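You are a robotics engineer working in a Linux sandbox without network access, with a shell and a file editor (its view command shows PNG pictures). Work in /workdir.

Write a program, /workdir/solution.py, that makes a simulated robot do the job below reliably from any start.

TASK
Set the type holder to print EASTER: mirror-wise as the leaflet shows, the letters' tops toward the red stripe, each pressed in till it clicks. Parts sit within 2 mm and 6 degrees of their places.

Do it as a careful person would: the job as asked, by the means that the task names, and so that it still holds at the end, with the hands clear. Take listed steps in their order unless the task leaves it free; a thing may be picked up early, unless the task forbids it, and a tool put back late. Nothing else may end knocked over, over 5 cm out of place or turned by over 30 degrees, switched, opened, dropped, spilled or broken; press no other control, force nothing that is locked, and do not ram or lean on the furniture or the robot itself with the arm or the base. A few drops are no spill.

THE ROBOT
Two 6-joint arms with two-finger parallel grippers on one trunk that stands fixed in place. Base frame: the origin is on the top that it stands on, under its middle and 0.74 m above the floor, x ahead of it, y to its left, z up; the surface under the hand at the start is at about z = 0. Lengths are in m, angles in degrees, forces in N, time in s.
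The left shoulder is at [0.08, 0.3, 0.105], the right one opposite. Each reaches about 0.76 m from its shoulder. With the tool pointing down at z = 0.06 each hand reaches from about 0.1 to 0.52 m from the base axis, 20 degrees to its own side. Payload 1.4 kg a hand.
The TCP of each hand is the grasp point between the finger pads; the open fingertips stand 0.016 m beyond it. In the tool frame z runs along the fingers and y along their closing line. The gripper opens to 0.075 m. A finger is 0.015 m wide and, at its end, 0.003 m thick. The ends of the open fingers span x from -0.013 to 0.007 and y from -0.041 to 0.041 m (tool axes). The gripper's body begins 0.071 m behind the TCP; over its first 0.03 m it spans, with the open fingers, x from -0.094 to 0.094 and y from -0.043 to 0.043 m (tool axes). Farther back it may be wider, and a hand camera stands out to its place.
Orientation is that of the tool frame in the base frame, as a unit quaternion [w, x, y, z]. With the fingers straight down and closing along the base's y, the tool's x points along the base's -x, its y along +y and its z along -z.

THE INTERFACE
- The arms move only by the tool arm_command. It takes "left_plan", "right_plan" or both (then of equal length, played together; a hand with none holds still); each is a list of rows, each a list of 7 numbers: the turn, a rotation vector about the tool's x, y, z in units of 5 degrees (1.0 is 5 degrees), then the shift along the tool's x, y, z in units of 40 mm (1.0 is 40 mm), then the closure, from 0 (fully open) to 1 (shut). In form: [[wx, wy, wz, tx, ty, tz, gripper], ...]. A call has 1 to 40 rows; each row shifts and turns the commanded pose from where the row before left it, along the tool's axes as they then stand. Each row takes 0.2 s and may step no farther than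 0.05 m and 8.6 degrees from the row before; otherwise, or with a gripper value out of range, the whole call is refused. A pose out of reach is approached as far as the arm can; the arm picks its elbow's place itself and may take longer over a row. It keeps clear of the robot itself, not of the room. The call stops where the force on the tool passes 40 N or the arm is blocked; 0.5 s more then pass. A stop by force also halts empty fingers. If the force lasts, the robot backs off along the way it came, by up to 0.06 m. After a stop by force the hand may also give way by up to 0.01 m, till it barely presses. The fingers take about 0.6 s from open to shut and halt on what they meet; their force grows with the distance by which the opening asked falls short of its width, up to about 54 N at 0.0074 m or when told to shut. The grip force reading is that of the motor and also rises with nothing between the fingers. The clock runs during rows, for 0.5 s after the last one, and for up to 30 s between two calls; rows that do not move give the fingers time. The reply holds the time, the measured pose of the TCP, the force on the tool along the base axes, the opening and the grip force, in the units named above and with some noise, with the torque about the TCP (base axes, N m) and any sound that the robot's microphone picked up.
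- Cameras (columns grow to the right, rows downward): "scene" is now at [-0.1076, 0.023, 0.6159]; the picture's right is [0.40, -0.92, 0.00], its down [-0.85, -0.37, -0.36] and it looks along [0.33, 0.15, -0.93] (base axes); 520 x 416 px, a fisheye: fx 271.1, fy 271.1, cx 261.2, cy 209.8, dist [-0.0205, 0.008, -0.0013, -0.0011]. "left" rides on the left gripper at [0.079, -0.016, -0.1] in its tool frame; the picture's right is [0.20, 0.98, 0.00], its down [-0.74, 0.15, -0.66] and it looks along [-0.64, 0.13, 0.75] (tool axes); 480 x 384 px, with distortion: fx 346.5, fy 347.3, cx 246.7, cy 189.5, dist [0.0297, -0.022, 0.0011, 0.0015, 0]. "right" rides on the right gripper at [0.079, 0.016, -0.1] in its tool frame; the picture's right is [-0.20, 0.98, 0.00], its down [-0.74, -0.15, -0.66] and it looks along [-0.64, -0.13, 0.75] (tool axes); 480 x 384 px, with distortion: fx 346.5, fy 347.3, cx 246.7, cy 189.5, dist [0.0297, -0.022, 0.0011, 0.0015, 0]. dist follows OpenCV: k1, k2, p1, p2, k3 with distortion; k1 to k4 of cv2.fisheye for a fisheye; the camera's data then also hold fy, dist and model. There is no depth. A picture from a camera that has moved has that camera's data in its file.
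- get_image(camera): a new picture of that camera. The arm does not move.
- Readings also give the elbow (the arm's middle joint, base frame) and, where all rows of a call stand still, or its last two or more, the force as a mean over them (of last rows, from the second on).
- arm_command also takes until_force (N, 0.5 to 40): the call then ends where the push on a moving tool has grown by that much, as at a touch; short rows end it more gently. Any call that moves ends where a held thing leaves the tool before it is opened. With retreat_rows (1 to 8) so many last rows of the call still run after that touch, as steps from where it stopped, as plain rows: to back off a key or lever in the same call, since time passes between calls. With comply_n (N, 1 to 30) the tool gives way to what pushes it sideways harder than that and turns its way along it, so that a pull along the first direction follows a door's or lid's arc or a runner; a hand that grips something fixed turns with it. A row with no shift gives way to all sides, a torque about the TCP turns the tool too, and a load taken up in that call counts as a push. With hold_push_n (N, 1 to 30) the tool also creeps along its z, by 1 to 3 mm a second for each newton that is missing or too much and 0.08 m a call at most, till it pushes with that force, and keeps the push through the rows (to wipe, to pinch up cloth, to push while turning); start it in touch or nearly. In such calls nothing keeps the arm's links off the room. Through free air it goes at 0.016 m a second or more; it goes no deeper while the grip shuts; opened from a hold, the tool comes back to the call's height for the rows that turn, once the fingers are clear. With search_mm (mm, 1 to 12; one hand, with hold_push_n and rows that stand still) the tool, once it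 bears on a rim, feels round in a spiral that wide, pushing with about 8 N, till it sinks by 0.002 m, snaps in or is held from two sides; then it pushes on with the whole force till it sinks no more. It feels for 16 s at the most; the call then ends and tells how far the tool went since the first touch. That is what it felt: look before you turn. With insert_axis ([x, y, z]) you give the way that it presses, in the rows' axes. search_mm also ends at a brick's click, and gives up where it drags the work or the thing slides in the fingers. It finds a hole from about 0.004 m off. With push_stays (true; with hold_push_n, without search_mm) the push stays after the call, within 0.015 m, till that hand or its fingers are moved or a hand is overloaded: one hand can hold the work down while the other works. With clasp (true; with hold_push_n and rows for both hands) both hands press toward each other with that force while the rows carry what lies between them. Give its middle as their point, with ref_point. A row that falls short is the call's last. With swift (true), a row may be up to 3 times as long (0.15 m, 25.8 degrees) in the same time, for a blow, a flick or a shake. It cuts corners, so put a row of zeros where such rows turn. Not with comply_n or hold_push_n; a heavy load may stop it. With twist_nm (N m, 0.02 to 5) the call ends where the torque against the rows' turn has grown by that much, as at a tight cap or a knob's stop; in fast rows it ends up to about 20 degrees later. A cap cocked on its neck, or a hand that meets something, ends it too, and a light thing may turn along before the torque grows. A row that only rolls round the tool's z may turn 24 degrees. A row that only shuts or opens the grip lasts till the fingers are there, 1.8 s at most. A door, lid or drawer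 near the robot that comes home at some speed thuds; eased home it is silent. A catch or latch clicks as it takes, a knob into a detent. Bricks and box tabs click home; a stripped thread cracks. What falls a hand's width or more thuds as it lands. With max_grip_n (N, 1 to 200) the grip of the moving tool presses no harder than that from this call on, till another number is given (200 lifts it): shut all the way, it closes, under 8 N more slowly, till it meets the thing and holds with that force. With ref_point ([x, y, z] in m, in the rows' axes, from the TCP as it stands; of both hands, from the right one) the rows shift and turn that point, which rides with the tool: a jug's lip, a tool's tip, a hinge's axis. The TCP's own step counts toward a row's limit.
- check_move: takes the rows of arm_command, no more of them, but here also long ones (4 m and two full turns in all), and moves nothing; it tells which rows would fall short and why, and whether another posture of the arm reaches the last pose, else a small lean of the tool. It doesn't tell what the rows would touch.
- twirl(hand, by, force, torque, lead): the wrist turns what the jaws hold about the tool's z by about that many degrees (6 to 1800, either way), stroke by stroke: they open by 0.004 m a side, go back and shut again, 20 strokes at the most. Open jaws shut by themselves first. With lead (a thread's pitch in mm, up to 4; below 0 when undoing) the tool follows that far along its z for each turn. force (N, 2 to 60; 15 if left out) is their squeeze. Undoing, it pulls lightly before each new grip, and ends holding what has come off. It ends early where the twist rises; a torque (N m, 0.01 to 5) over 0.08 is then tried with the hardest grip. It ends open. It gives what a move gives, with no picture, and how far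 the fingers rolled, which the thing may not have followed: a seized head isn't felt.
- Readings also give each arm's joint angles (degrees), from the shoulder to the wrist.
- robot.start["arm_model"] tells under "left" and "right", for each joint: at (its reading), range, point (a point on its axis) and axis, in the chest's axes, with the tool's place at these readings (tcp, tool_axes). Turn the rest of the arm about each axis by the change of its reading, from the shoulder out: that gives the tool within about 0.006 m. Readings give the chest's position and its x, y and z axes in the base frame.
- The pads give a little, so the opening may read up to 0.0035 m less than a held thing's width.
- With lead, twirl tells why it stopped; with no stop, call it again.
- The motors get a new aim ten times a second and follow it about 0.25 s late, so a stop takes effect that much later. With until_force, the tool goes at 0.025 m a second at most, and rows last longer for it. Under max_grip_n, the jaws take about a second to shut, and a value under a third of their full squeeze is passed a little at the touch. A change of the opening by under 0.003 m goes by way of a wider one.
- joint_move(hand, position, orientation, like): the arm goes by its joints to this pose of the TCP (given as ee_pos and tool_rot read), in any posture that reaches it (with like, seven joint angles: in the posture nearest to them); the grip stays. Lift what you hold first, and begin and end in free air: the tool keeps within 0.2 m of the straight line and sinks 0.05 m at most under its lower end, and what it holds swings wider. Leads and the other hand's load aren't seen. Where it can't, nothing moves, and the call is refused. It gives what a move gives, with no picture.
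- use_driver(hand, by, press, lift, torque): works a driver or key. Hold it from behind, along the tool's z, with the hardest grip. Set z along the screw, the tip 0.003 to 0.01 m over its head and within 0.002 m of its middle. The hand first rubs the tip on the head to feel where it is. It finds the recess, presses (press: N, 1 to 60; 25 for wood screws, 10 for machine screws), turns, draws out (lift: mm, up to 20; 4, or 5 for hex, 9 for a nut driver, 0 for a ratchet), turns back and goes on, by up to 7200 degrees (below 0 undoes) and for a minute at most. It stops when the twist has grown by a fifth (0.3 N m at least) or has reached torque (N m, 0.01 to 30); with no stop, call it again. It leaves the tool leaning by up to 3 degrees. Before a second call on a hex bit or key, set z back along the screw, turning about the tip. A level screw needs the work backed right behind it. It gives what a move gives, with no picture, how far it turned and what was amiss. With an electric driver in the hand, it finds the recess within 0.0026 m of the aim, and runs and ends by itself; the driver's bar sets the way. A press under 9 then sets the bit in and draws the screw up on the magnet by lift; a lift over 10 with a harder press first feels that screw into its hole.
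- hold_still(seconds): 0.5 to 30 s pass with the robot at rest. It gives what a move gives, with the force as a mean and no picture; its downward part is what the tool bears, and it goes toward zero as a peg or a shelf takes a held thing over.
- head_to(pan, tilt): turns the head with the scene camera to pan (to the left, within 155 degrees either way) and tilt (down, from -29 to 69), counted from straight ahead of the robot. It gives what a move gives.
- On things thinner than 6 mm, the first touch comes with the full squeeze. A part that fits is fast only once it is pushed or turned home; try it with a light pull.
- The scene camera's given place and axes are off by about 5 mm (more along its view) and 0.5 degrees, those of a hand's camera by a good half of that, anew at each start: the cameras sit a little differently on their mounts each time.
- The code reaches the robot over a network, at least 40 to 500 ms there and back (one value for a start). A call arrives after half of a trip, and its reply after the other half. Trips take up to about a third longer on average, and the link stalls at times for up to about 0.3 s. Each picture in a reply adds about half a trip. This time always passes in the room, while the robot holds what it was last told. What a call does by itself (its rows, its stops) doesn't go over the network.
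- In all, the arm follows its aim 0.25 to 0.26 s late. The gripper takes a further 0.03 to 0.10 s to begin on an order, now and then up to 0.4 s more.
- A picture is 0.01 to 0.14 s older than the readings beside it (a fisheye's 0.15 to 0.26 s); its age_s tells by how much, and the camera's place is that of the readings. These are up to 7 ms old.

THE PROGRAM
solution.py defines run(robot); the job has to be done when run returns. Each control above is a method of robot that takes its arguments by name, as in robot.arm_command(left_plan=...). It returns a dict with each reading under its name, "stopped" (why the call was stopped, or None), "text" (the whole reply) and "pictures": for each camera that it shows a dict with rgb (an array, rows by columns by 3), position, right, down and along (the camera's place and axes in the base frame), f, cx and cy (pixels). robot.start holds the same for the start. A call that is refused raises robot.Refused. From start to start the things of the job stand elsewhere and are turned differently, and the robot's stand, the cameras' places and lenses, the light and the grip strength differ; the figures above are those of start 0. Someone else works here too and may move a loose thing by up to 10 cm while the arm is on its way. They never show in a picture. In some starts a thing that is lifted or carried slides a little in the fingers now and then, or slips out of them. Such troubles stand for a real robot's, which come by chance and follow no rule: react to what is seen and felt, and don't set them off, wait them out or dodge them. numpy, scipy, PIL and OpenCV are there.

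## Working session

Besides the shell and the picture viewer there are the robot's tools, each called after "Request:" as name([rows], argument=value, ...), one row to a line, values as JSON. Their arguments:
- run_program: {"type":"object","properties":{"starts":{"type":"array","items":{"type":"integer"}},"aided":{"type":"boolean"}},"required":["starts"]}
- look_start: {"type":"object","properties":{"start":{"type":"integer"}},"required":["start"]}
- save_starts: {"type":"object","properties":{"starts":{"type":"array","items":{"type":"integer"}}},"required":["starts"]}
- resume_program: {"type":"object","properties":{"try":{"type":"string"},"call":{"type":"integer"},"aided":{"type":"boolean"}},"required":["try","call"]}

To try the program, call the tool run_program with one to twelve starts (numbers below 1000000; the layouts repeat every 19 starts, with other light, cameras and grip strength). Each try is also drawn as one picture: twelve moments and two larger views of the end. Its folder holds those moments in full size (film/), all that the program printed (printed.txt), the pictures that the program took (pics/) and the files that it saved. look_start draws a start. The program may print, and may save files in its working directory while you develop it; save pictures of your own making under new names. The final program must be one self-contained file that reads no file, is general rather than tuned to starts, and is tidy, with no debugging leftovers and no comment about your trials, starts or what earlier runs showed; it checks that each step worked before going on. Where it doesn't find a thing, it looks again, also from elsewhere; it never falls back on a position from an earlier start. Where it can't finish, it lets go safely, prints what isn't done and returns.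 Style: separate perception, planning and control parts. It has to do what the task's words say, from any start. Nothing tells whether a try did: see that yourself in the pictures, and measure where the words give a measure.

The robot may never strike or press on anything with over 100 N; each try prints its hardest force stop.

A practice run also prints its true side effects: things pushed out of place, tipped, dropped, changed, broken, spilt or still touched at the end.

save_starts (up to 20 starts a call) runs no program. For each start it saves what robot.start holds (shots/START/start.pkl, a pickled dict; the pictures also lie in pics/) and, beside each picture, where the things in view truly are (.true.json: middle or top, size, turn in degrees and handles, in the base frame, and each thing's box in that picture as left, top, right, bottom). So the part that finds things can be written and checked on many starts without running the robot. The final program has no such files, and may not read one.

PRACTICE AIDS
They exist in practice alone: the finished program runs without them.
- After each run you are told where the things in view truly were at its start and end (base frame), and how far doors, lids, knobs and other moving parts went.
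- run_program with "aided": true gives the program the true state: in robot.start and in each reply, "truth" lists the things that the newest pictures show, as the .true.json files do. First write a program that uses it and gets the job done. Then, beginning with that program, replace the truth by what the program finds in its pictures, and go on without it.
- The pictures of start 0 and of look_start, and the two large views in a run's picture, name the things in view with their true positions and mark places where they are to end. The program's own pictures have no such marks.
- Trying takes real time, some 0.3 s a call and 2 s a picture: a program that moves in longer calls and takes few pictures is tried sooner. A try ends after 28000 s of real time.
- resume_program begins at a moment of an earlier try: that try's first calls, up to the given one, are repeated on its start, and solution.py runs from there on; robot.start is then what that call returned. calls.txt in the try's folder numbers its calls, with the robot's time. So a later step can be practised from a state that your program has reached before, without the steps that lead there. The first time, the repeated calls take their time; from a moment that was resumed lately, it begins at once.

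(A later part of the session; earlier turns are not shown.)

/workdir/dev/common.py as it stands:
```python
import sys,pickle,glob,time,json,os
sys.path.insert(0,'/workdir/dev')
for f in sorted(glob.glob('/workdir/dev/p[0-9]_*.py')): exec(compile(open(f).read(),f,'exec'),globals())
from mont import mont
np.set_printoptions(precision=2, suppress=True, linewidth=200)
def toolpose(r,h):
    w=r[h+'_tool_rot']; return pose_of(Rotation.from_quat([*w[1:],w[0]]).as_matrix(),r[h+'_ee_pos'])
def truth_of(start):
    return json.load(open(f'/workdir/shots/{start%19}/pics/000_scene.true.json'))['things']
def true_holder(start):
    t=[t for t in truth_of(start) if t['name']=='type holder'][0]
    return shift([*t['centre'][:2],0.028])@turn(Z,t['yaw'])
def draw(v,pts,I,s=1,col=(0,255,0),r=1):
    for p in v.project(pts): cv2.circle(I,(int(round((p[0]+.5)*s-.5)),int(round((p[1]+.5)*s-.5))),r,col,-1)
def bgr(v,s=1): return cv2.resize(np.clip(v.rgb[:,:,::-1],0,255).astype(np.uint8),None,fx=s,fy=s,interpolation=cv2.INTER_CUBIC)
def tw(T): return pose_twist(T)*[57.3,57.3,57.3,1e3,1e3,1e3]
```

```bash
cd /workdir/dev; cat p4_*.py p5_*.py p6_*.py
```

```text
def top_view(view, camera, height, step):
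    """A grid of points on a level over the whole work area, and their pixels."""
    xs, ys = np.arange(-0.04, 0.68, step), np.arange(-0.62, 0.62, step)
    points = np.stack([*np.meshgrid(xs, ys, indexing="ij"), np.full((len(xs), len(ys)), height)], -1)
    return points, view.project(apply(inverse(camera), points))


def find_outline(view, camera, edges, height, step, yaws):
    """Poses on a level at which the picture has edges like these, as (score, pose), best first."""
    points, pixels = top_view(view, camera, height, step)
    cues, which = np.unique(edges.cue, return_inverse=True)
    shown = ndimage.binary_erosion(sample(view.hidden, pixels) == 0, iterations=2)[..., None]
    slopes = [np.stack(np.gradient(ndimage.gaussian_filter(sample(view.channel(cue), pixels), 1.0)), -1) for cue in cues]
    directions = np.concatenate([shown * slope / (np.linalg.norm(slope, axis=2, keepdims=True) + 0.02)
                                 for slope in slopes], 2).astype(np.float32)
    radius = int(np.linalg.norm(edges.points, axis=1).max() / step) + 1
    directions = np.pad(directions, ((radius, radius), (radius, radius), (0, 0)))
    found = []
    for yaw in yaws:
        rows, columns = np.round(apply(turn(Z, yaw), edges.points)[:, :2] / step).astype(int).T + radius
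        kernel = np.zeros((2 * radius + 1, 2 * radius + 1, len(cues), 2), np.float32)
        np.add.at(kernel, (rows, columns, which), apply(turn(Z, yaw), edges.inward)[:, :2] / len(rows))
        scores = cv2.matchTemplate(directions, kernel.reshape(*kernel.shape[:2], -1), cv2.TM_CCORR)
        best = np.unravel_index(np.argmax(scores), scores.shape)
        found.append((scores[best], shift(points[best]) @ turn(Z, yaw)))
    return sorted(found, key=lambda item: -item[0])


def find_holder(view, camera, yaws, filled, covered=0):
    """The best fit of the holder anywhere in a picture, for these yaws."""
    guesses = []
    for _, pose in find_outline(view, camera, HOLDER_EDGES, HOLDER_TOP, 2.5 * MM, yaws):
        if len(guesses) < 4 and not any(is_near(pose, other, 8 * MM, 12) for other in guesses):
            guesses.append(pose)
    fits = [fit_holder(view, inverse(camera) @ guess, 3 * MM, filled, covered) for guess in guesses]
    return max(fits, key=lambda fit: fit.count * fit.support)


def shows_holder(fit):
    return fit.support > 0.62 and fit.count > 80


def find_board(view, camera):
    score, pose = find_outline(view, camera, BOARD_EDGES, BOARD_THICKNESS, 5 * MM, range(0, 180, 2))[0]
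    return pose if score > 0.25 else None


def find_leaflet(view, camera):
    score, pose = find_outline(view, camera, LEAFLET_EDGES, 0, 5 * MM, range(-140, -38, 2))[0]
    return pose if score > 0.45 else None


def spot_blocks(view, camera, world):
    """Rough places of the loose blocks in the scene picture, by their coloured sides."""
    step = 2.5 * MM
    points, pixels = top_view(view, camera, 18 * MM, step)
    excluded = view.hidden | fixture_mask(view, camera, world, 2)
    spots = []
    for letter in BODY_CHROMA:
        colour = sample(view.likeness(letter) * (excluded == 0), pixels)
        near, wide = (ndimage.uniform_filter(colour, size) * (size * step) ** 2 for size in (13, 25))
        area = near - 0.7 * (wide - near)
        peaked = ndimage.gaussian_filter(colour, 3)
        for peak in zip(*np.nonzero((peaked == ndimage.maximum_filter(peaked, 13)) & (area > 35 * MM * MM))):
            spots.append((area[peak], letter, points[peak] + 7 * MM * unit((points[peak] - camera[:3, 3]) * [1, 1, 0])))
    blocks = []
    for area, letter, place in sorted(spots, key=lambda spot: -spot[0]):
        if all(np.linalg.norm((place - block.place)[:2]) > 22 * MM for block in blocks):
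            blocks.append(Block(letter, shift([*place[:2], world.floor_height(place) + BLOCK_HALF[2]]), quality=area / MM ** 2))
    return blocks
class Arm:
    """Where an arm truly is at its readings.

    Sightings of the holder teach it the joints' offsets and sag, how the camera sits on its mount
    and where the arm's foot stands.
    """

    SPREAD = np.r_[[3] * 6, [5] * 6, np.radians([0.3] * 3), [3 * MM] * 3, np.radians([1] * 3), [8 * MM] * 3]
    NOISE = np.r_[np.radians([0.3] * 3), [0.8 * MM] * 3]
    WEIGHT = np.array([-40, 0, -130]) * MM  # the hand's centre of mass in the tool's frame

    def __init__(self, kinematics, mount):
        self.kinematics, self.mount = kinematics, mount
        self.tool_in_camera = inverse(mount)
        self.errors = np.zeros(len(self.SPREAD))
        self.sightings = []

    def droop(self, joints, errors):
        """How far the joints truly are beyond their readings."""
        links = self.kinematics.links(joints)
        weight = apply(links[-1] @ self.kinematics.tool, self.WEIGHT)
        levers = [np.sum(np.cross(weight - apply(link, point), -Z) * (link[..., :3, :3] @ axis), -1)
                  for link, point, axis in zip(links, self.kinematics.points, self.kinematics.axes)]
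        return errors[:6] + errors[6:12] * np.stack(levers, -1)

    def camera(self, joints, errors=None):
        errors = self.errors if errors is None else errors
        flange = self.kinematics.forward(joints + self.droop(joints, errors))
        return twist_pose(errors[18:]) @ flange @ self.mount @ twist_pose(errors[12:18])

    def tool(self, joints):
        return self.camera(joints) @ self.tool_in_camera

    def joints(self, tool):
        """The readings at which the tool truly has this pose."""
        held = self.mount @ twist_pose(self.errors[12:18]) @ self.tool_in_camera
        true = self.kinematics.solve(inverse(twist_pose(self.errors[18:])) @ tool @ inverse(held))
        return true - self.droop(true - self.droop(true, self.errors), self.errors)

    def margin(self, tool):
        return self.kinematics.margin(self.joints(tool))

    def learn(self, joints, holder, seen):
        """Takes in a sighting of the holder; gives how badly the sightings agree (1 is usual)."""
        self.sightings.append((joints, inverse(holder), seen))
        all_joints, backs, seens = map(np.array, zip(*self.sightings))

        def misses(scaled):
            twists = pose_twist(backs @ self.camera(all_joints, scaled * self.SPREAD) @ seens)
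            return np.r_[(twists / self.NOISE).ravel(), scaled]

        solution = least_squares(misses, self.errors / self.SPREAD, max_nfev=6)
        self.errors = solution.x * self.SPREAD
        return np.sqrt(2 * solution.cost / (6 * len(self.sightings)))

    def unlearn(self):
        self.errors, self.sightings = np.zeros_like(self.errors), []

    def points(self, joints, opening, load=None):
        """Points on the hand, its camera and its wrist, and on a block at load in the tool's frame."""
        riding = [hand_points(round(opening, 3)), apply(inverse(self.tool_in_camera), box_grid(*CAMERA_BODY, (3, 3, 2)))]
        if load is not None:
            riding.append(apply(load, box_grid(-BLOCK_HALF, BLOCK_HALF, (3, 3, 2))))
        kinematics = self.kinematics
        outward, sideways = -kinematics.axes[4], kinematics.axes[1]
        wrist = kinematics.wrist + box_grid(*WRIST_BODY, (4, 2, 2)) @ [outward, sideways, np.cross(outward, sideways)]
        link = twist_pose(self.errors[18:]) @ kinematics.links(joints + self.droop(joints, self.errors))[3]
        return np.concatenate([apply(self.tool(joints), np.concatenate(riding)), apply(link, wrist)], -2)

    def fixtures(self):
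        return [(twist_pose(self.errors[18:]) @ pose, half) for pose, half in ROBOT_BOXES]
# ======================================================================================
# Planning.
# ======================================================================================

HOVER = 32 * MM  # how far the hand waits above where it takes or leaves a block
CLEAR_HEIGHT = 62 * MM  # above all blocks, also the seated ones
GRIP_SLACK = 14 * MM
ENTRY_LEAN = 7  # about each of its level axes, as a block enters its slot
LANDING = np.array([-2.5 * MM, -2.5 * MM, SLOT_DEPTH + 4 * MM])  # its leading corner, from its seated place
YAWS = np.arange(0, 360, 15)
PITCHES = np.array([-45, -30, -15, 0, 15, 30])
# A grasp is a stand, that is the block's orientation under a hand of yaw 0, and the hand's pitch.
STANDS = np.array([turn(Z, yaw) @ rest for rest in RESTING for yaw in (0, 90, 180, 270)])
GRIPS = tool_pose(np.zeros(3), 0, PITCHES) @ shift(-FINGER_TIP * Z)  # fingertips at the block's middle
GRASPS = inverse(STANDS)[:, None] @ GRIPS


def stand_index(poses):
    return np.argmax(np.einsum("...ij,sij->...s", poses[..., :3, :3], STANDS[:, :3, :3]), -1)


def grip_width(load):
    """The width between the fingers of a block at this pose in the tool's frame."""
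    return 2 * BLOCK_HALF[np.argmax(np.abs(load[1, :3]))]


def strain(arm, boxes, tools, opening, hover=HOVER * Z):
    """The cost of poses of the tool: 0 with room all round, infinite where one can't be had."""
    joints = arm.joints(tools)
    margin = np.minimum(arm.kinematics.margin(joints), arm.margin(shift(hover) @ tools))
    cost, usable = np.full(margin.shape, np.inf), margin > 1.5
    if np.any(usable):
        gaps = clearances(boxes + arm.fixtures(), arm.points(joints[usable], opening)) / MM
        tightness = np.where(gaps > 1.5, (np.maximum(0, 10 - gaps) / 6) ** 2, np.inf).sum(-1)
        cost[usable] = tightness + (np.maximum(0, 11 - margin[usable]) / 8) ** 2
    return cost


def pitch_cost(pitch):
    return (pitch / 60) ** 2


class Planner:
    """The cheapest way from a loose block to its slot.

    A block that a hand can't seat as it lies is put down and taken anew: to turn it, to roll it
    onto another face, or to pass it to the other hand.
    """

    REGRASP = 2.0

    def __init__(self, world, arms, letter, slot, place, block=None):
        self.world, self.arms = world, arms
        self.boxes = world.obstacles(without=block)
        self.seats = seated_pose(world.holder, slot) @ turn(Z, np.array([0, 180][:1 + (letter in TURNABLE)]))
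        self.spots = self.free_spots()
        detours = sum(np.linalg.norm(self.spots - end, axis=1) for end in (place, self.seats[0, :3, 3]))
        stances = (shift(self.spots + 11 * MM * Z)[:, None] @ turn(Z, YAWS))[:, :, None] @ GRIPS
        self.stance_costs = {side: strain(arm, self.boxes, stances, 2 * BLOCK_HALF[1] + GRIP_SLACK) + pitch_cost(PITCHES)
                             + detours[:, None, None] / 4 for side, arm in arms.items()}
        seating = {side: np.full(GRASPS.shape[:2], np.inf) for side in arms}
        for side, stand in itertools.product(arms, range(4)):
            seating[side][stand] = self.seating_costs(side, inverse(GRASPS[stand])).min(0)
        # What is left to pay with the block held in each grasp, and with it lying at each spot.
        self.held_costs = seating
        for _ in range(5):
            self.lying_costs = self.costs_of_lying()
            self.held_costs = {side: np.minimum(seating[side], self.costs_of_putting_down(side)) for side in arms}

    def free_spots(self):
        """Places with a flat floor and room round them."""
        spots = box_grid([0.10, -0.36, 0], [0.46, 0.36, 0], (10, 19, 1))
        spots[:, 2] = self.world.floor_height(spots)
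        around = spots[:, None] + box_grid([-30 * MM, -30 * MM, 5 * MM], [30 * MM, 30 * MM, 5 * MM], (5, 5, 1))
        flat = np.ptp(self.world.floor_height(around), axis=1) < MM
        free = clearances(self.boxes + ROBOT_BOXES, around).min(1) > 2 * MM
        return spots[flat & free & (spots[:, 2] < HOLDER_TOP - MM)]

    def seating_costs(self, side, loads):
        """For each seat, the costs of setting in a block that is at these poses in the tool's frame."""
        tools = self.seats[:, None] @ inverse(loads)
        leans = np.degrees(np.arccos(np.clip(-tools[..., 2, 2], -1, 1)))
        costs = strain(self.arms[side], self.boxes, shift(2 * MM * Z) @ tools, grip_width(loads[0]) + 4 * MM)
        return np.where(leans < 36, costs + 4 * pitch_cost(leans), np.inf)

    def costs_of_lying(self):
        """By stand, spot and the yaw of the hand that left the block there."""
        costs = np.inf
        for side, quarter in itertools.product(self.arms, range(4)):
            stances = np.roll(self.stance_costs[side], -quarter * len(YAWS) // 4, 1)
            held = self.held_costs[side][stand_index(turn(Z, -90 * quarter) @ STANDS)]
            costs = np.minimum(costs, (stances + held[:, None, None]).min(-1))
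        return costs + self.REGRASP

    @staticmethod
    def releases(stand, pitch):
        """Ways to let go of a grasp: (the stand that the block falls into, the hand's pitch, cost)."""
        for roll, (index, released) in itertools.product((0, 90, -90), enumerate(PITCHES)):
            lean = abs(released - PITCHES[pitch] - roll)
            if lean <= (30 if roll else 15):
                yield stand_index(turn(Y, roll) @ STANDS[stand]), index, 4 * (lean / 30) ** 3

    def costs_of_putting_down(self, side):
        cheapest = (self.stance_costs[side] + self.lying_costs[..., None]).min((1, 2), initial=np.inf)
        return np.array([[min(cheapest[falls, released] + cost for falls, released, cost in self.releases(stand, pitch))
                          for pitch in range(len(PITCHES))] for stand in range(len(STANDS))])

    def grasps(self, block):
        """The ways to take a block: (cost, side, tool in the block's frame, the way up)."""
        options = []
        for side, stand in itertools.product(self.arms, range(len(STANDS))):
            up = block.pose[:3, :3] @ STANDS[stand, 2, :3]
            if up[2] > 0.65:
                opening = grip_width(inverse(GRASPS[stand, 0])) + GRIP_SLACK
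                costs = strain(self.arms[side], self.boxes, block.pose @ GRASPS[stand], opening, HOVER * up)
                costs += pitch_cost(PITCHES) + self.held_costs[side][stand]
                options += [(cost, side, grasp, up) for cost, grasp in zip(costs, GRASPS[stand]) if cost < np.inf]
        return options

    def destinations(self, side, load):
        """Where to bring a block that is at load in the tool's frame: (cost, its pose, is a seat)."""
        misfits = pose_gap(GRASPS.reshape(-1, 4, 4), inverse(load))[1]
        stand, pitch = np.unravel_index(np.argmin(misfits), GRASPS.shape[:2])
        slid = max(0, np.linalg.norm(load[:3, 3] - FINGER_TIP * Z) - 5 * MM) / MM
        options = [(cost + slid, seat, True) for cost, seat in zip(self.seating_costs(side, load[None])[:, 0], self.seats)]
        for falls, released, extra in self.releases(stand, pitch):
            stances = self.stance_costs[side][..., released]
            costs = stances + extra + np.minimum(self.lying_costs[falls], 1000)
            for spot, yaw in zip(*np.unravel_index(np.argsort(costs, None)[:8], costs.shape)):
                pose = turn(Z, YAWS[yaw]) @ turn(Y, PITCHES[released] - PITCHES[pitch]) @ STANDS[stand]
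                options.append((costs[spot, yaw], shift(self.spots[spot] + half_height(pose) * Z) @ pose, False))
        return [option for option in options if option[0] < np.inf]


class Chooser:
    """Puts options in the order of their costs; with each setback it departs more from that order."""

    def __init__(self):
        self.setbacks = 0
        self.random = np.random.default_rng(0)

    def ranked(self, options):
        """Options are tuples that begin with their cost, which is left off."""
        spread = 0.8 * max(0, min(self.setbacks, 6) - 1)
        return [option[1:] for option in sorted(options, key=lambda option: option[0] + spread * self.random.random())]


def viewpoints(arm, world, pose):
    """Poses from which a hand's camera sees a thing at this pose, best also its upper face, with their costs.

    The camera looks down at a slant, as only the sides of an upright block show its colour.
    """
    place = pose[:3, 3]
    yaws, pitches, heights, rises = box_grid([0, -30, 85 * MM, 0], [345, 15, 110 * MM, 0.36], (24, 4, 2, 3)).T
    tools = tool_pose(heights[:, None] * Z, yaws, pitches)
    cameras = tools @ inverse(arm.tool_in_camera)
    rays = unit(cameras[:, :3, 2] - rises[:, None] * cameras[:, :3, 1])
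    distances = (place[2] - cameras[:, 2, 3]) / rays[:, 2]
    tools[:, :2, 3] = (place - cameras[:, :3, 3] - distances[:, None] * rays)[:, :2]
    sight_lines = place - np.linspace(0.2, 1, 9)[:, None] * (distances[:, None] * rays)[:, None]
    costs = strain(arm, world.obstacles(), tools, FULL_OPENING, 0 * Z) + 12 * distances + pitch_cost(pitches)
    costs += 6 * np.maximum(0, 0.5 + rays @ pose[:3, 2]) + 25 * np.maximum(0, -0.91 - rays[:, 2])
    costs += np.maximum(0, 3 - clearances(arm.fixtures(), sight_lines).min(1) / (10 * MM))
    return tools[costs < np.inf], costs[costs < np.inf]


def novelty_cost(tools, earlier):
    """Is high for poses that look the same way as earlier ones did."""
    return sum(np.maximum(0, 1.6 - pose_gap(tools, other)[1] / 90) ** 2 for other in earlier)


def park_pose(arm):
    """Off to the arm's own side, out of the scene camera's view of the table."""
    foot = arm.kinematics.points[0]
    azimuth = 45 * np.sign(foot[1])
    return tool_pose(apply(turn(Z, azimuth), 0.22 * X) + [*foot[:2], 0.12], azimuth)


def joint_path(arm, waypoints, step):
    """Postures at most step and 7 degrees apart, from the first waypoint through the others."""
    path = [waypoints[0]]
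    for start, end in zip(waypoints, waypoints[1:]):
        tools = arm.kinematics.forward(np.linspace(start, end, 11))
        distances, angles = pose_gap(tools[:-1], tools[1:])
        path += list(np.linspace(start, end, 1 + max(1, int(np.ceil(10 * max(distances.max() / step, angles.max() / 7)))))[1:])


def plan_route(arm, world, start, end, opening, load):
    """Waypoints (postures) on a way that keeps above all blocks and clear of the rest, or None."""
    boxes = world.obstacles() + arm.fixtures()
    foot = arm.kinematics.points[0]
    home = arm.joints(tool_pose([foot[0] + 0.21, 0.72 * foot[1], 0.12], 0))

    def sweep(first, second):
        return arm.points(joint_path(arm, [first, second], 12 * MM), opening, load)

    def retreats(joints):
        """Higher postures on the way home, each with the room on the way there."""
        shares, rises = np.array([(0, 0), (0, 20), (0.12, 0), (0.25, 10), (0.5, 10), (1, 0)]).T
        postures = joints + shares[:, None] * (home - joints) * [1, 1, 1, 1, 1, 0]
        lacks = np.maximum(0, CLEAR_HEIGHT - arm.points(postures, opening, load)[..., 2].min(-1))
        postures = arm.joints(shift((lacks + rises * MM)[:, None] * Z) @ arm.tool(postures))
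        postures = [*postures[arm.kinematics.margin(postures) > 1], joints]
        return [(via, clearances(boxes, sweep(joints, via)).min()) for via in postures]

    exits, entries = retreats(start), retreats(end)
    best, best_room = None, -np.inf
    for first, second in sorted(itertools.product(range(len(exits)), range(len(entries))), key=sum):
        (out, out_room), (into, into_room) = exits[first], entries[second]
        # An end that is tight in itself only must not get tighter.
        room = min(out_room + max(0, 15 * MM - exits[-1][1]), into_room + max(0, 15 * MM - entries[-1][1]))
        if room > best_room:
            points = sweep(out, into)
            room = min(room, clearances(boxes, points).min(), max(points[..., 2].min() - CLEAR_HEIGHT + 18 * MM, 3 * MM))
            if room > best_room:
                best, best_room = [start, out, into, end], room
            if room > 13 * MM:
                break
    return best if best_room > 0 else None


def leaning(corner, offset, share=1.0):
    """A block's pose in the frame of its seat, with one lower corner (two signs) leading.

    offset is where that corner is from its seated place, counted toward the corner and up.
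    """
    about, lean = BLOCK_HALF * [*corner, -1], share * ENTRY_LEAN
    return shift(np.multiply(offset, [*corner, 1])) @ turn(Y, lean * corner[0], about) @ turn(X, -lean * corner[1], about)


def corner_offset(corner, pose):
    """The offset, as in leaning, of a block at this pose in the frame of its seat."""
    point = BLOCK_HALF * [*corner, -1]
    return (apply(pose, point) - point) * [*corner, 1]


def entry_corners(arm, world, seat, load):
    """The corners by which a held block can enter its slot, best first; away from seated ones it lands more freely."""
    corners = box_grid([-1, -1], [1, 1], (2, 2))
    poses = seat @ np.array([leaning(corner, LANDING) for corner in corners])
    costs = strain(arm, world.obstacles(), poses @ inverse(load), grip_width(load), 10 * MM * Z)
    costs += 2 * ((corners[:, 0] * (seat[:3, 0] @ world.holder[:3, 0])) < 0)
    return [corners[index] for index in np.argsort(costs) if costs[index] < np.inf]
```

```bash
cd /workdir/dev; sed -n 1,290p p7_*.py
```

```text
# ======================================================================================
# Control.
# ======================================================================================

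ROW_UNITS = np.r_[np.radians([5] * 3), [40 * MM] * 3]
MOST_ROWS = 40
BUMP_FORCE = 12  # N; ends a move near things
LIGHT_FORCE = 1.5  # N; keeps a block in touch and lets it slide


class Setback(Exception):
    """A step did not work out. The job goes on from a fresh look at the table."""


class Hand:
    """Moves one arm by true poses and looks through its camera."""

    def __init__(self, robot, side):
        self.robot, self.side, self.reply = robot, side, robot.start
        chest = pose_of(np.array(robot.start["chest axes"]).T, robot.start["chest position"])
        self.arm = Arm(Kinematics(robot.start["arm_model"][side], chest),
                       inverse(self.reading) @ View(robot.start["pictures"][side]).read_pose)
        self.closure = 0.0
        self.white = USUAL_WHITE
        self.tool_sightings = []
        self.calibrated = False
        self.clicked = False
        self.load = None  # the block that it holds, with its pose in the camera's frame
        self.view_of(robot.start["pictures"][side])

    @property
    def reading(self):
        w, x, y, z = self.reply[self.side + "_tool_rot"]
        return pose_of(Rotation.from_quat([x, y, z, w]).as_matrix(), self.reply[self.side + "_ee_pos"])

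    @property
    def opening(self):
        return self.reply[self.side + "_finger_gap"]

    @property
    def joints(self):
        return self.arm.kinematics.solve(self.reading)

    @property
    def camera(self):
        return self.arm.camera(self.joints)

    @property
    def tool(self):
        return self.arm.tool(self.joints)

    @property
    def load_in_tool(self):
        return self.load and inverse(self.arm.tool_in_camera) @ self.load.pose

    def view_of(self, picture):
        """The first pictures with open fingers also tell where the tool is from the camera."""
        view = View(picture, self.white)
        if len(self.tool_sightings) < 5 and self.opening > FULL_OPENING - 3 * MM:
            tool = locate_tool(view, inverse(self.arm.mount), self.opening)
            if tool is not None:
                self.tool_sightings.append(tool[:3, 3])
                self.arm.tool_in_camera = pose_of(tool[:3, :3], np.median(self.tool_sightings, 0))
        hide_hand(view, self.arm.tool_in_camera, self.opening + 2 * MM)
        return view

    def look(self):
        return self.view_of(self.robot.get_image(camera=self.side)["pictures"][self.side])

    def measure_load(self, view):
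        """Measures how the block sits in the fingers; tells whether it could."""
        seen = follow_block(view, self.load.letter, self.load.pose, self.arm.tool_in_camera[:3, 1])
        if seen:
            self.load.pose = seen.pose
            self.load.read |= seen.read
        return bool(seen)

    def command(self, rows, **options):
        """Plays rows and tells why they were stopped, if they were."""
        self.reply = self.robot.arm_command(**{self.side + "_plan": rows}, **options)
        self.clicked |= any(sound in str(self.reply.get("heard")) for sound in ("snap", "click"))
        if self.load and self.opening < 1.5 * BLOCK_HALF.min():
            letter, self.load = self.load.letter, None
            raise Setback(f"the {letter} slipped out of the fingers")
        return self.reply["stopped"]

    def rows(self, postures):
        tools = self.arm.kinematics.forward(postures)
        twists = pose_twist(inverse(tools[:-1]) @ tools[1:]) / ROW_UNITS
        return [[*map(float, twist), self.closure] for twist in twists]

    def still(self, count):
        return [[0.0] * 6 + [self.closure]] * count

    def postures(self, *tools):
        postures = self.arm.joints(np.array(tools))
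        if self.arm.kinematics.margin(postures).min() < -4:
            raise Setback(f"a place is out of the {self.side} arm's reach")
        return postures

    def move(self, tool, step=10 * MM, **options):
        """A short straight move. Tells why it was stopped, if it was."""
        rows = self.rows(joint_path(self.arm, [self.joints, *self.postures(tool)], step))
        return self.command(rows[:MOST_ROWS - 1] + self.still(1), **options)

    def lift(self, up=Z):
        """Straight up to where the hand waits, or as far toward that as the arm reaches."""
        tools = shift(np.linspace(HOVER, 0, 5)[:, None] * up) @ self.tool
        self.move(tools[np.argmax(self.arm.margin(tools) > -2)])

    def press(self, force, *tools):
        """Presses down, while the arm's aim takes the steps from one of these poses to the next."""
        down = unit(self.rows(self.postures(self.tool, shift(-3 * MM * Z) @ self.tool))[0][3:6])
        rows = self.rows(joint_path(self.arm, self.postures(*tools), 1.5 * MM)) if tools else self.still(7)
        self.command(rows[:MOST_ROWS - 3] + self.still(3), hold_push_n=force, insert_axis=down.tolist())

    def travel(self, world, tool, opening=None, onward=None):
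        """Goes round all obstacles to a pose, if there is a way there and on to the pose onward."""
        goals = self.arm.joints(np.array([tool, tool if onward is None else onward]))
        if self.arm.kinematics.margin(goals).min() < 0:
            return False
        route = plan_route(self.arm, world, self.joints, goals[0], max(self.opening, opening or 0), self.load_in_tool)
        if route is None:
            return False
        start, out, into, end = route
        away, across = (joint_path(self.arm, leg, 32 * MM) for leg in ([start, out], [out, out, into, into, end]))
        path = np.r_[away, across]
        samples = path[np.linspace(0, len(path) - 1, min(len(path), MOST_ROWS)).astype(int)]
        verdict = self.robot.check_move(**{self.side + "_plan": self.rows(np.r_[samples, goals[1:]])})
        if verdict.get(self.side + " hand would fall short"):
            return False
        rows = self.rows(away)
        if opening is not None:
            self.closure = float(1 - opening / FULL_OPENING)
        rows += self.rows(across) + self.still(2)
        for first in range(0, len(rows), MOST_ROWS):
            stopped = self.command(rows[first:first + MOST_ROWS])
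            if stopped:
                raise Setback(stopped)
        if not is_near(self.tool, tool, 5 * MM, 3):
            self.move(tool)
        return True

    def grip(self, opening):
        self.closure = float(1 - opening / FULL_OPENING)
        self.command(self.still(2))

    def let_go(self):
        self.load = None
        self.grip(min(self.opening + GRIP_SLACK, FULL_OPENING))
        self.lift()


class Lookout:
    """Keeps what is known of the table up to date, with the head and with one hand at a time."""

    SEARCH_PLACES = box_grid([0.13, -0.45, 0.015], [0.43, 0.45, 0.015], (3, 7, 1))

    def __init__(self, robot):
        self.robot = robot
        self.hands = {side: Hand(robot, side) for side in ("right", "left")}
        self.arms = {side: hand.arm for side, hand in self.hands.items()}
        self.hand = self.hands["right"]  # the one at work; the other is parked
        self.world = World()
        self.chooser = Chooser()
        self.white = USUAL_WHITE
        self.pan = None

    def park(self, hand):
        pose, opening = park_pose(hand.arm), None if hand.load else FULL_OPENING
        if not is_near(hand.tool, pose, 25 * MM, 15) and not hand.travel(self.world, pose, opening):
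            hand.lift()
            raise Setback(f"the {hand.side} arm finds no way aside")

    def use(self, side):
        """Sets a hand to work, with the other one out of its way."""
        if side != self.hand.side:
            self.park(self.hand)
            self.hand = self.hands[side]
        if not self.hand.calibrated:
            self.calibrate(self.hand)
        return self.hand

    def scene_view(self, pan):
        if pan != self.pan:
            self.robot.head_to(pan=pan, tilt=60)
            self.robot.hold_still(seconds=0.5)
            self.pan = pan
        return View(self.robot.get_image(camera="scene")["pictures"]["scene"], self.white)

    def survey(self):
        """Parks the arms and finds all things anew in the scene picture."""
        world = self.world
        for hand in (self.hand, *self.hands.values()):
            self.park(hand)
        yaw = 0 if world.holder is None else angle_about(Z, X, world.holder[:3, 0])
        for pan, spread in ((0, 10), (0, 180), (-25, 180), (25, 180))[world.holder is None:]:
            view = self.scene_view(pan)
            fit = find_holder(view, view.read_pose, yaw + np.arange(-spread, spread + 1, 5), world.filled)
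            if shows_holder(fit):
                break
        else:
            raise Setback("the type holder is not to be seen")
        world.holder = levelled(view.read_pose @ fit.pose, HOLDER_TOP)
        self.white = white_point(view, fit.pose)
        view = self.scene_view(pan)
        world.board, world.leaflet = find_board(view, view.read_pose), find_leaflet(view, view.read_pose)
        world.blocks = spot_blocks(view, view.read_pose, world)

    def go_to_see(self, pose, sides, earlier=()):
        """Brings one of these hands to where it sees a thing, and from elsewhere than earlier."""
        options = []
        for side in sides:
            tools, costs = viewpoints(self.arms[side], self.world, pose)
            costs = costs + novelty_cost(tools, earlier) + 0.4 * (side != self.hand.side) + 0.3 * (side == "left")
            costs += np.abs(self.arms[side].joints(tools) - self.hands[side].joints).max(-1, initial=0) / 500
            options += [(cost, side, tool) for cost, tool in zip(costs, tools)]
        for side, tool in self.chooser.ranked(options)[:40:3]:
            hand = self.use(side) if len(sides) > 1 else self.hands[side]
            if hand.travel(self.world, tool, FULL_OPENING):
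                return hand
        return None

    def calibrate(self, hand):
        """Shows a hand the holder from several sides, so that it learns where it truly is."""
        arm, holder, earlier = hand.arm, self.world.holder, []
        arm.unlearn()
        for along in (0, 30, -30, 0, 50, -50, 0):
            if not self.go_to_see(holder @ shift(along * MM * X), [hand.side], earlier):
                continue
            earlier.append(hand.tool)
            view = hand.look()
            fit = fit_holder(view, inverse(hand.camera) @ holder, (9 if arm.sightings else 18) * MM, self.world.filled)
            if shows_holder(fit):
                if arm.learn(hand.joints, holder, fit.pose) > 2.5:
                    break
                hand.white = white_point(view, fit.pose)
                if len(arm.sightings) == 4:
                    hand.calibrated = True
                    return
            elif len(earlier) > len(arm.sightings) + 1:
                break
        arm.unlearn()
        raise Setback(f"the {hand.side} hand does not see the holder where it was")

    def inspect(self, pose, letter, patience):
        """The block of this letter near a pose, seen from so many sides that its letter shows; or None."""
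        earlier, sightings, best = [], [], None
        while len(earlier) < (4 if best else patience) and not (best and best.read):
            hand = self.go_to_see(pose, list(self.hands), earlier)
            if not hand:
                break
            earlier.append(hand.tool)
            view, place = hand.look(), pose[:3, 3]
            seen = [block for block in blocks_in_view(view, hand.camera, self.world, place, 0.12) if block.quality > 1.45]
            for block in seen:
                self.world.note(block)
            mine = [block for block in seen if block.letter == letter]
            if mine:
                block = min(mine, key=lambda block: np.linalg.norm(block.place - place))
                sightings = sightings * int(np.linalg.norm(block.place - place) < 15 * MM) + [(view, hand.camera)]
                best = block if block.read else settle_stand(block, sightings)
                pose = best.pose
        if best:
            self.world.note(best)
        return best

    def find(self, letter, near):
        """A loose block of this letter: where the scene picture has one, else anywhere on the table."""
        def by_nearness(poses):
            return sorted(poses, key=lambda pose: np.linalg.norm(pose[:3, 3] - near))

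        for again in (False, True):
            if again:
                self.survey()
            for pose in by_nearness(block.pose for block in self.world.blocks if block.letter == letter):
                block = (again or np.linalg.norm(pose[:3, 3] - near) < 0.45) and self.inspect(pose, letter, 1 + 2 * again)
                if block:
                    return block
        for pose in by_nearness(shift(self.SEARCH_PLACES)):
            block = self.inspect(pose, letter, 1)
            if block:
                return block
        self.chooser.setbacks += 4
        raise Setback(f"no {letter} is to be seen")

    def track_block(self, block):
        """Measures anew the block that the hand is about to take."""
        camera = self.hand.camera
        seen = follow_block(self.hand.look(), block.letter, inverse(camera) @ block.pose, Z @ camera[:3, :3])
```

```bash
cd /workdir/dev; sed -n 291,540p p7_*.py; cat dbg.py sum.py t14.py ov2.py ed.py
```

```text
        if not seen or not is_near(camera @ seen.pose, block.pose, 14 * MM, 10):
            raise Setback(f"the {block.letter} is not where it was")
        block.pose = camera @ seen.pose

    def sight_holder(self, view):
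        """The holder's pose as the hand sees it now."""
        hand, world = self.hand, self.world
        covered = view.outline(apply(hand.load.pose, BLOCK_CORNERS), 4) if hand.load else 0
        fit = fit_holder(view, inverse(hand.camera) @ world.holder, 6 * MM, world.filled, covered)
        if not shows_holder(fit) or is_off_by_a_slot(view, fit, world.filled, covered):
            raise Setback("the holder is not where it was")
        world.holder = levelled(hand.camera @ fit.pose, HOLDER_TOP)
        return hand.camera @ fit.pose

    def unseen_slots(self):
        """Reads the holder with a hand's camera. Gives the slots in which the right letter does not show."""
        unseen, earlier = set(range(len(WORD))), []
        for _ in range(4):
            place = np.mean([seated_pose(self.world.holder, slot)[:3, 3] for slot in unseen], 0)
            hand = self.go_to_see(shift(place), list(self.hands), earlier)
            if not hand:
                break
            earlier.append(hand.tool)
            view = hand.look()
            holder = inverse(hand.camera) @ self.sight_holder(view)
            unseen = {slot for slot in unseen if not shows_letter(view, WORD[slot], seated_pose(holder, slot))}
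            if not unseen & self.world.filled:
                break
        return unseen


class Insertion:
    """Sets the block in the hand, which waits over its slot, into that slot.

    The arm is too soft to meet the slot's play. So the block leans, lands with one corner well
    inside the slot, and slides till that corner lies against both walls; then it stands up.
    """

    AT_WALL = -0.6 * MM
    LONGEST_STROKE = 18 * MM

    def __init__(self, lookout, seat):
        self.lookout, self.hand, self.letter = lookout, lookout.hand, lookout.hand.load.letter
        self.seat, self.seat_in_holder = seat, inverse(lookout.world.holder) @ seat

    def tool_for(self, pose):
        """The tool's pose for a pose of the block in the frame of its seat."""
        return self.seat @ pose @ inverse(self.hand.load_in_tool)

    def measure(self, view):
        """The block's pose in the frame of its seat."""
        self.seat = self.lookout.sight_holder(view) @ self.seat_in_holder
        return inverse(self.seat) @ self.hand.camera @ self.hand.load.pose

    def steer(self, pose, tolerance):
        """Brings the block to a pose in the air; tells whether it came near without a touch."""
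        for _ in range(4):
            if self.hand.move(self.tool_for(pose), until_force=BUMP_FORCE):
                return False
            view = self.hand.look()
            if pose[2, 3] > HOVER - 2 * MM and not self.hand.measure_load(view):
                raise Setback(f"the {self.letter} does not show well in the fingers")
            reached = self.measure(view)
            if is_near(reached, pose, tolerance, 2):
                break
        return face_match(view, self.letter, self.hand.load.pose) > 0.65 and is_near(reached, pose, 2.5 * tolerance, 4)

    def slide_in(self, corner):
        """From the landing pose on till the block stands upright, with a light push all the way."""
        hand, aim = self.hand, LANDING
        hand.press(LIGHT_FORCE)
        for _ in range(6):
            offset = corner_offset(corner, self.measure(hand.look()))
            short = offset[:2] < self.AT_WALL
            if hand.clicked or offset[2] < SLOT_DEPTH / 2 or not short.any():
                break
            stroke = np.r_[np.where(short, 3 * MM - offset[:2], -0.15 * aim[:2]), 0]
            before, aim = aim, np.minimum(aim + stroke, self.LONGEST_STROKE)
            hand.press(LIGHT_FORCE, *(self.tool_for(leaning(corner, at)) for at in (before, aim)))
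        stages = ((aim, 1), (aim * [0.4, 0.4, 1], 0), (aim * Z, 0))
        hand.press(LIGHT_FORCE, *(self.tool_for(leaning(corner, *stage)) for stage in stages))

    def press_home(self):
        """Tells whether the block is down in its slot; it is pressed there till it clicks."""
        hand = self.hand
        hand.press(10)
        is_down = hand.clicked or self.measure(hand.look())[2, 3] < SLOT_DEPTH / 2
        if is_down and not hand.clicked:
            hand.press(20)
        hand.press(LIGHT_FORCE)
        if is_down and not hand.clicked:
            # The fingertips may stand on the holder, so they take the block higher up.
            hand.grip(hand.opening + GRIP_SLACK / 2)
            hand.move(shift(6 * MM * Z) @ hand.tool)
            hand.grip(0)
            hand.press(25)
            hand.press(LIGHT_FORCE)
        return is_down

    def run(self):
        hand = self.hand
        corners = entry_corners(hand.arm, self.lookout.world, self.seat, hand.load_in_tool)[:2]
        hand.clicked = False
        for corner in 2 * corners:
            if (self.steer(leaning(corner, LANDING * [1, 1, 0] + HOVER * Z), 3 * MM)
                    and self.steer(leaning(corner, LANDING), 1.6 * MM)):
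                self.slide_in(corner)
                if self.press_home():
                    return
            hand.move(shift(self.seat[2, 3] * Z + HOVER * Z - (hand.camera @ hand.load.pose)[2, 3] * Z) @ hand.tool)
        raise Setback(f"the {self.letter} does not find its slot")


class Job:
    """Sets the word, letter by letter."""

    STEPS_PER_LETTER = 16
    SETBACKS_PER_LETTER = 9

    def __init__(self, robot):
        self.troubles = (Setback, robot.Refused)
        self.lookout = Lookout(robot)
        self.world, self.chooser = self.lookout.world, self.lookout.chooser
        self.unclicked = set()

    def planner(self, slot, place, block=None):
        return Planner(self.world, self.lookout.arms, WORD[slot], slot, place, block)

    def pick(self, block, slot):
        for side, grasp, up in self.chooser.ranked(self.planner(slot, block.place, block).grasps(block))[:10]:
            hand, width = self.lookout.use(side), grip_width(inverse(grasp))
            if hand.travel(self.world, shift(HOVER * up) @ block.pose @ grasp, width + GRIP_SLACK, block.pose @ grasp):
                break
        else:
            raise Setback(f"no hand can take the {block.letter}")
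        height, tolerance = HOVER, 5 * MM
        for _ in range(6):
            self.lookout.track_block(block)
            if is_near(hand.tool, shift(height * up) @ block.pose @ grasp, tolerance, 3):
                if not height:
                    break
                height, tolerance = 0, 2.5 * MM
            if hand.move(shift(height * up) @ block.pose @ grasp, until_force=BUMP_FORCE):
                raise Setback(f"the fingers met something on their way to the {block.letter}")
        hand.grip(0)
        if not -4.5 * MM < hand.opening - width < 2.5 * MM:
            hand.grip(width + GRIP_SLACK)
            raise Setback(f"the fingers did not close on the {block.letter}")
        self.world.blocks.remove(block)
        hand.load = Block(block.letter, inverse(hand.camera) @ block.pose, True, block.read)
        hand.lift(up)

    def deliver(self, slot, may_seat):
        """Takes the block in the hand to its slot, or to where it is best taken anew."""
        hand = self.lookout.hand
        may_seat = hand.measure_load(hand.look()) and hand.load.read and may_seat
        load = hand.load_in_tool
        options = self.chooser.ranked(self.planner(slot, hand.tool[:3, 3]).destinations(hand.side, load))
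        for pose, is_seat in [option for option in options if may_seat or not option[1]][:10]:
            if hand.travel(self.world, shift(HOVER * Z) @ pose @ inverse(load), onward=pose @ inverse(load)):
                return self.seat(hand, slot, pose) if is_seat else self.put_down(hand, pose)
        raise Setback(f"the {hand.load.letter} can't be brought anywhere")

    def put_down(self, hand, pose):
        view, letter = hand.look(), hand.load.letter
        hand.measure_load(view)
        view.hidden |= view.outline(apply(hand.load.pose, BLOCK_CORNERS), 6)
        if blocks_in_view(view, hand.camera, self.world, pose[:3, 3], 35 * MM):
            raise Setback(f"a block lies where the {letter} was to be put")
        tool = pose @ inverse(hand.load_in_tool)
        if not hand.move(shift(7 * MM * Z) @ tool, until_force=BUMP_FORCE):
            hand.move(shift(-5 * MM * Z) @ tool, 1.5 * MM, until_force=4)
        elif (hand.tool - tool)[2, 3] > 9 * MM:
            raise Setback(f"something is in the way of the {letter}")
        self.world.note(Block(letter, pose))
        hand.let_go()

    def seat(self, hand, slot, pose):
        Insertion(self.lookout, pose).run()
        self.world.filled.add(slot)
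        if not hand.clicked:
            self.unclicked.add(slot)
        hand.let_go()

    def set_letter(self, slot):
        """Works at one slot till it is filled or the steps are used up."""
        lookout, letter = self.lookout, WORD[slot]
        near, stale, failures, self.chooser.setbacks = None, True, 0, 0
        for _ in range(self.STEPS_PER_LETTER):
            try:
                if stale:
                    lookout.survey()
                    lookout.use(lookout.hand.side)
                    stale = False
                if not lookout.hand.load:
                    self.pick(lookout.find(letter, self.world.holder[:3, 3] if near is None else near), slot)
                    failures = 0
                self.deliver(slot, may_seat=failures < 2)
                near = lookout.hand.tool[:3, 3]
            except self.troubles as trouble:
                print(f"Setback with the {letter}: {trouble}")
                stale, failures = True, failures + 1
                self.chooser.setbacks += 1
            if slot in self.world.filled or self.chooser.setbacks >= self.SETBACKS_PER_LETTER:
                break
        self.attempt(self.give_up, slot)

    def give_up(self, slot):
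        """Leaves the hand empty: the block goes to a free spot, or else straight down till it touches."""
        hand = self.lookout.hand
        if hand.load:
            self.attempt(self.deliver, slot, False)
        if hand.load:
            hand.move(shift(-hand.tool[2, 3] * Z) @ hand.tool, 4 * MM, until_force=6)
            hand.let_go()

    def attempt(self, step, *arguments):
        """The result of a step, or None after a setback."""
        try:
            return step(*arguments)
        except self.troubles as trouble:
            print(f"Setback: {trouble}")
            return None

    def proofread(self):
        self.lookout.survey()
        return self.lookout.unseen_slots()

    def run(self):
        slots = range(len(WORD))
        for slot in [*slots, *slots]:
            if slot not in self.world.filled:
                self.set_letter(slot)
        unseen = self.attempt(self.proofread)
        if unseen is None:
            unseen = self.attempt(self.proofread)
        self.attempt(self.lookout.park, self.lookout.hand)
        faults = {"not set": set(slots) - self.world.filled, "no click was heard": self.unclicked,
                  "not seen in its slot": self.world.filled & set(slots if unseen is None else unseen)}
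        for fault, faulty in faults.items():
            for slot in sorted(faulty):
                print(f"Not done: letter {slot + 1} ({WORD[slot]}), {fault}.")
        if not any(faults.values()):
            print(f"{WORD} is set: each letter clicked in and was seen in its slot.")


def run(robot):
    Job(robot).run()

# ---- debug wrappers ----
import pickle,time,traceback
np.set_printoptions(precision=1, suppress=True, linewidth=220)
def dbg(*a):
    with open('dbg.txt','a') as f: print(*a,file=f)
def tw(T): return pose_twist(T)*[57.3,57.3,57.3,1e3,1e3,1e3]
def desc(T): return '(%.0f,%.0f,%.0f y%d p%d)'%(*(T[:3,3]*1e3),round(angle_about(Z,Y,T[:3,1])),round(angle_about(T[:3,1],-Z,T[:3,2])))
LOG=[]; CALLS=[0]; JOB=[]
def wrapf(owner,name,after):
    f=owner[name] if isinstance(owner,dict) else getattr(owner,name)
    def g(*a,**k):
        r=f(*a,**k); after(r,*a,**k); return r
    if isinstance(owner,dict): owner[name]=g
    else: setattr(owner,name,g)
def before(owner,name,fn):
    f=getattr(owner,name)
    def g(*a,**k):
        fn(*a,**k); return f(*a,**k)
    setattr(owner,name,g)
def _cmd(r,h,rows,**o):
    x=h.reply; extra=[l for l in x['text'].split('\n') if not l.startswith(('left_','right_','time','chest','head','left joints','right joints','stopped'))]
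    dbg('    #%d %.0fs'%(CALLS[0],x['time_s']),h.side[0],len(rows),{k:v for k,v in o.items() if k!='insert_axis'} or '',desc(h.tool),'F',x[h.side+'_contact_force'],'gap %.1f'%(h.opening*1e3),(r or '')[:110],*extra)
wrapf(Hand,'command',_cmd)
wrapf(Hand,'travel',lambda r,h,w,T,*a,**k: dbg('   travel',h.side,desc(T),r,*([tw(inverse(T)@h.tool)] if r else [])))
def _look(r,h):
    import copy
    LOG.append(dict(n=CALLS[0],side=h.side,pic=LASTPIC[0],camera=h.camera,tool=h.arm.tool_in_camera,opening=h.opening,white=h.white,load=copy.deepcopy(h.load and vars(h.load)),world=copy.deepcopy({**vars(JOB[0].world),'blocks':[vars(b) for b in JOB[0].world.blocks]})))
LASTPIC=[None]
wrapf(Hand,'look',_look)
wrapf(Arm,'learn',lambda r,a,j,H,seen: dbg('   learn %.2f'%r))
wrapf(globals(),'shows_holder',lambda r,f: dbg('   #%d holder %.2f %d'%(CALLS[0],f.support,f.count),r))
wrapf(globals(),'follow_block',lambda r,v,l,g,*a: dbg('   #%d follow'%CALLS[0],l,r and ('%.2f'%r.quality,r.read),*([tw(inverse(g)@r.pose)] if r else [])))
wrapf(globals(),'blocks_in_view',lambda r,*a: dbg('   #%d seen'%CALLS[0],*['%s%s%.2f%s'%(b.letter,'+' if b.read else '?',b.quality,tw(b.pose)) for b in r]))
wrapf(Lookout,'survey',lambda r,j: dbg('  survey',tw(j.world.holder)[2:5],j.world.board is not None,j.world.leaflet is not None,*['%s(%.0f,%.0f)'%(b.letter,*b.place[:2]*1e3) for b in j.world.blocks]))
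wrapf(Insertion,'measure',lambda r,j,v: dbg('   block',tw(r),'load',tw(j.hand.load_in_tool)[3:],'face %.2f'%face_match(v,j.letter,j.hand.load.pose)))
wrapf(globals(),'corner_offset',lambda r,*a: dbg('   corner',r*1e3))
wrapf(globals(),'shows_letter',lambda r,v,l,s: dbg('   shows',l,r,'%.2f'%face_match(v,l,s)))
wrapf(globals(),'settle_stand',lambda r,b,s: dbg('   settled',len(s),'%.2f'%r.quality,r.read,r.place*1e3,'face',r.pose[:3,2],'y',r.pose[:3,1]))
wrapf(Insertion,'steer',lambda r,*a: dbg('   steer',r))
for c,ns in ((Job,('pick','deliver','seat','put_down','give_up','proofread')),(Lookout,('find','calibrate')),(Insertion,('slide_in','press_home'))):
    for n in ns: before(c,n,lambda j,*a,n=n,**k: dbg(' ',n.upper(),*[x if isinstance(x,(int,str,np.ndarray)) and np.size(x)<3 else getattr(x,'letter','') for x in a]))
class Spy:
    def __init__(s,r): s.r=r; s.start=r.start; s.Refused=r.Refused
    def __getattr__(s,n):
        f=getattr(s.r,n)
        def g(**k):
            CALLS[0]+=1; x=f(**k)
            if n=='get_image':
                LASTPIC[0]=x['pictures'][k['camera']]
                if k['camera']=='scene': LOG.append(dict(n=CALLS[0],side='scene',pic=LASTPIC[0],filled=set(JOB[0].world.filled)))
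                if 'truth' in x: LOG.append(dict(n=CALLS[0],side='truth',truth=x['truth']))
            if n=='check_move' and any('short' in key and v for key,v in x.items()): dbg('   check:',x['text'][:500].replace('\n',' | '))
            return x
        return g
_print=print
def print(*a,**k):
    if 'file' in k: return _print(*a,**k)
    _print(*a); dbg('PRINT',*a)
def run(robot):
    t=time.process_time()
    try:
        JOB.append(Job(Spy(robot))); JOB[0].run()
    except Exception: dbg(traceback.format_exc()); raise
    finally:
        dbg('cpu',time.process_time()-t)
        for e in LOG:
            if 'pic' in e: e['pic']={**e['pic'],'rgb':cv2.imencode('.png',np.asarray(e['pic']['rgb']))[1]}
        pickle.dump(robot.start,open('start.pkl','wb'))
        for k in range(0,len(LOG),80): pickle.dump(LOG[k:k+80],open('log%02d.pkl'%(k//80),'wb'))
import sys,glob,re
for d in sorted(sum([glob.glob(f'/workdir/runs/{int(r):03d}_*') for r in sys.argv[1:]],[])):
    t=open(d+'/dbg.txt').read()
    seats=[]
    for part in t.split('  SEAT')[1:]:
        part=re.split(r'  (?:survey|PROOFREAD)',part)[0]
        side=re.search(r'#\d+ \d+s (\w)',part)
        seats.append('%s%d/%d%s'%(side and side[1],part.count('SLIDE_IN'),part.count('corner'),'' if 'snap' in part else '!')+('x%d'%part.count('steer False') if 'steer False' in part else ''))
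    print(d.split('/')[-1],'picks',t.count('  PICK'),'seats',*seats,'learn',*[x for x in re.findall(r'learn (\S+)',t)][3::4],re.findall(r'cpu (\d+)',t))
    seen={}
    for i,l in enumerate(t.split('\n')):
        if l.startswith(('PRINT','Traceback','   check:')) and 'is set' not in l: seen.setdefault(l[:35] if 'check:' in l else l[:130],[]).append(i+1)
    for l,ns in seen.items(): print('    ',len(ns),'x',l,ns[:4])
from common import *
def setup(s):
    st=pickle.load(open(f'shots/{s}/start.pkl','rb'))
    arms={}
    for h in ('right','left'):
        arms[h]=Arm(Kinematics(st['arm_model'][h],shift(st['chest position'])),inverse(toolpose(st,h))@View(st['pictures'][h]).read_pose)
    T=truth_of(s); H=true_holder(s)
    L=[x for x in T if 'stamp' in x['name']][0]; L=shift([*L['centre'][:2],0])@turn(Z,L['yaw'])@shift([0,-0.0965,0])
    w=World(H,shift([H[0,3]+.025,H[1,3],.006])@turn(Z,-90),L)
    for f in ('scene','left','right'):
        for t in json.load(open(f'shots/{s}/pics/000_{f}.true.json'))['things']:
            if t['name'].endswith('block') and not any(np.linalg.norm(b.place-t['centre'])<.005 for b in w.blocks):
                P=shift(t['centre'])@turn(Z,t['yaw'])
                if t['tilt']>45: P=P@RESTING[1]
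                w.blocks.append(Block(t['name'][7].upper(),P,True,True))
    return arms,w
def desc(T):
    yaw=angle_about(Z,Y,T[:3,1]); return '(%.2f,%.2f y%d p%d)'%(T[0,3],T[1,3],round(yaw),round(angle_about(T[:3,1],-Z,T[:3,2])))
if __name__=='__main__':
  for s in map(int,sys.argv[1:]):
    arms,w=setup(s); t0=time.time(); n=0
    print('start',s)
    for slot,l in enumerate(WORD):
        c=[b for b in w.blocks if b.letter==l]
        if not c: print('  ',l,'unseen'); w.filled.add(slot); continue
        b=min(c,key=lambda b:b.place[1]); out=[]
        for i in range(6):
            p=Planner(w,arms,l,slot,b.place,b); g=p.grasps(b); n+=1
            if not g: out.append('NO GRASP '+str(b.place)); w.blocks.remove(b); break
            side,G,up=g[0]; w.blocks.remove(b)
            P,seat=p.destinations(side,inverse(G))[0]
            r=plan_route(arms[side],w,arms[side].joints(shift(HOVER*up)@b.pose@G),arms[side].joints(shift(HOVER*Z)@P@G),0.028,inverse(G))
            out.append(side[0]+desc(b.pose@G)+'>'+('SEAT' if seat else '')+desc(P@G)+(' NOROUTE' if r is None else ''))
            if seat: break
            yaw=angle_about(Z,Y,(P@G)[:3,1]); P=shift(P[:3,3])@turn(Z,yaw)@STANDS[stand_index(turn(Z,-yaw)@P)]; P[2,3]=w.floor_height(P[:3,3])+half_height(P)
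            b=Block(l,P,True,True); w.blocks.append(b)
        w.filled.add(slot); print('  ',l,' '.join(out))
    print('  ',n,'picks %.1fs'%(time.time()-t0))
from common import *
@functools.cache
def load(run):
    log=sum([pickle.load(open(f,'rb')) for f in sorted(glob.glob(f'/workdir/runs/{run}/log[0-9]*.pkl'))],[])
    for e in log:
        if 'pic' in e: e['pic']['rgb']=cv2.imdecode(e['pic']['rgb'],1)
    return pickle.load(open(f'/workdir/runs/{run}/start.pkl','rb')),log
def entry(log,n): return [e for e in log if e['n']==n and e['side']!='truth'][0]
def world_of(e): return World(**{**e['world'],'blocks':[Block(**b) for b in e['world']['blocks']]})
def view_of(e):
    v=View(e['pic'],e['white']); hide_hand(v,e['tool'],e['opening']+0.002); return v
def crop(I,c,s,h=200):
    x,y=int(c[0]*s),int(c[1]*s); I=cv2.copyMakeBorder(I,h,h,h,h,0); x=np.clip(x,0,I.shape[1]-2*h); y=np.clip(y,0,I.shape[0]-2*h); return I[y:y+2*h,x:x+2*h].copy()
if __name__=='__main__':
    # RUN:n:letter ...
    ims=[]; s=3
    for a in sys.argv[1:]:
        run,n,l=a.split(':'); st,log=load(run); e=entry(log,int(n)); v=view_of(e); I=bgr(v,s); w=world_of(e)
        if e['load'] and e['load']['letter']==l: P=e['load']['pose']
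        else:
            tool=e['camera']@e['tool']; bs=[b for b in w.blocks if b.letter==l]; P=inverse(e['camera'])@min(bs,key=lambda b:np.linalg.norm(b.place-tool[:3,3])).pose
        b=fit_block(v,l,P,8); print(a,b and (round(b.quality,2),b.read,tw(inverse(P)@b.pose)))
        draw(v,apply(P,block_edges(l,P).points),I,s,(255,0,0))
        if b: draw(v,apply(b.pose,block_edges(l,b.pose).points),I,s)
        I=crop(I,v.project(P[:3,3]),s,170); cv2.putText(I,n,(3,16),0,0.6,(0,0,255),2); ims.append(I)
    mont(ims,'/workdir/view/m.png',4)
def edit(p,*pairs):
    p='/workdir/dev/'+p; s=open(p).read()
    for old,new in pairs:
        if isinstance(old,tuple): a=s.index(old[0]); b=s.index(old[1],a) if old[1] else len(s); s=s[:a]+new+s[b:]
        else:
            assert s.count(old)==1,(p,old,s.count(old)); s=s.replace(old,new)
    open(p,'w').write(s)
```

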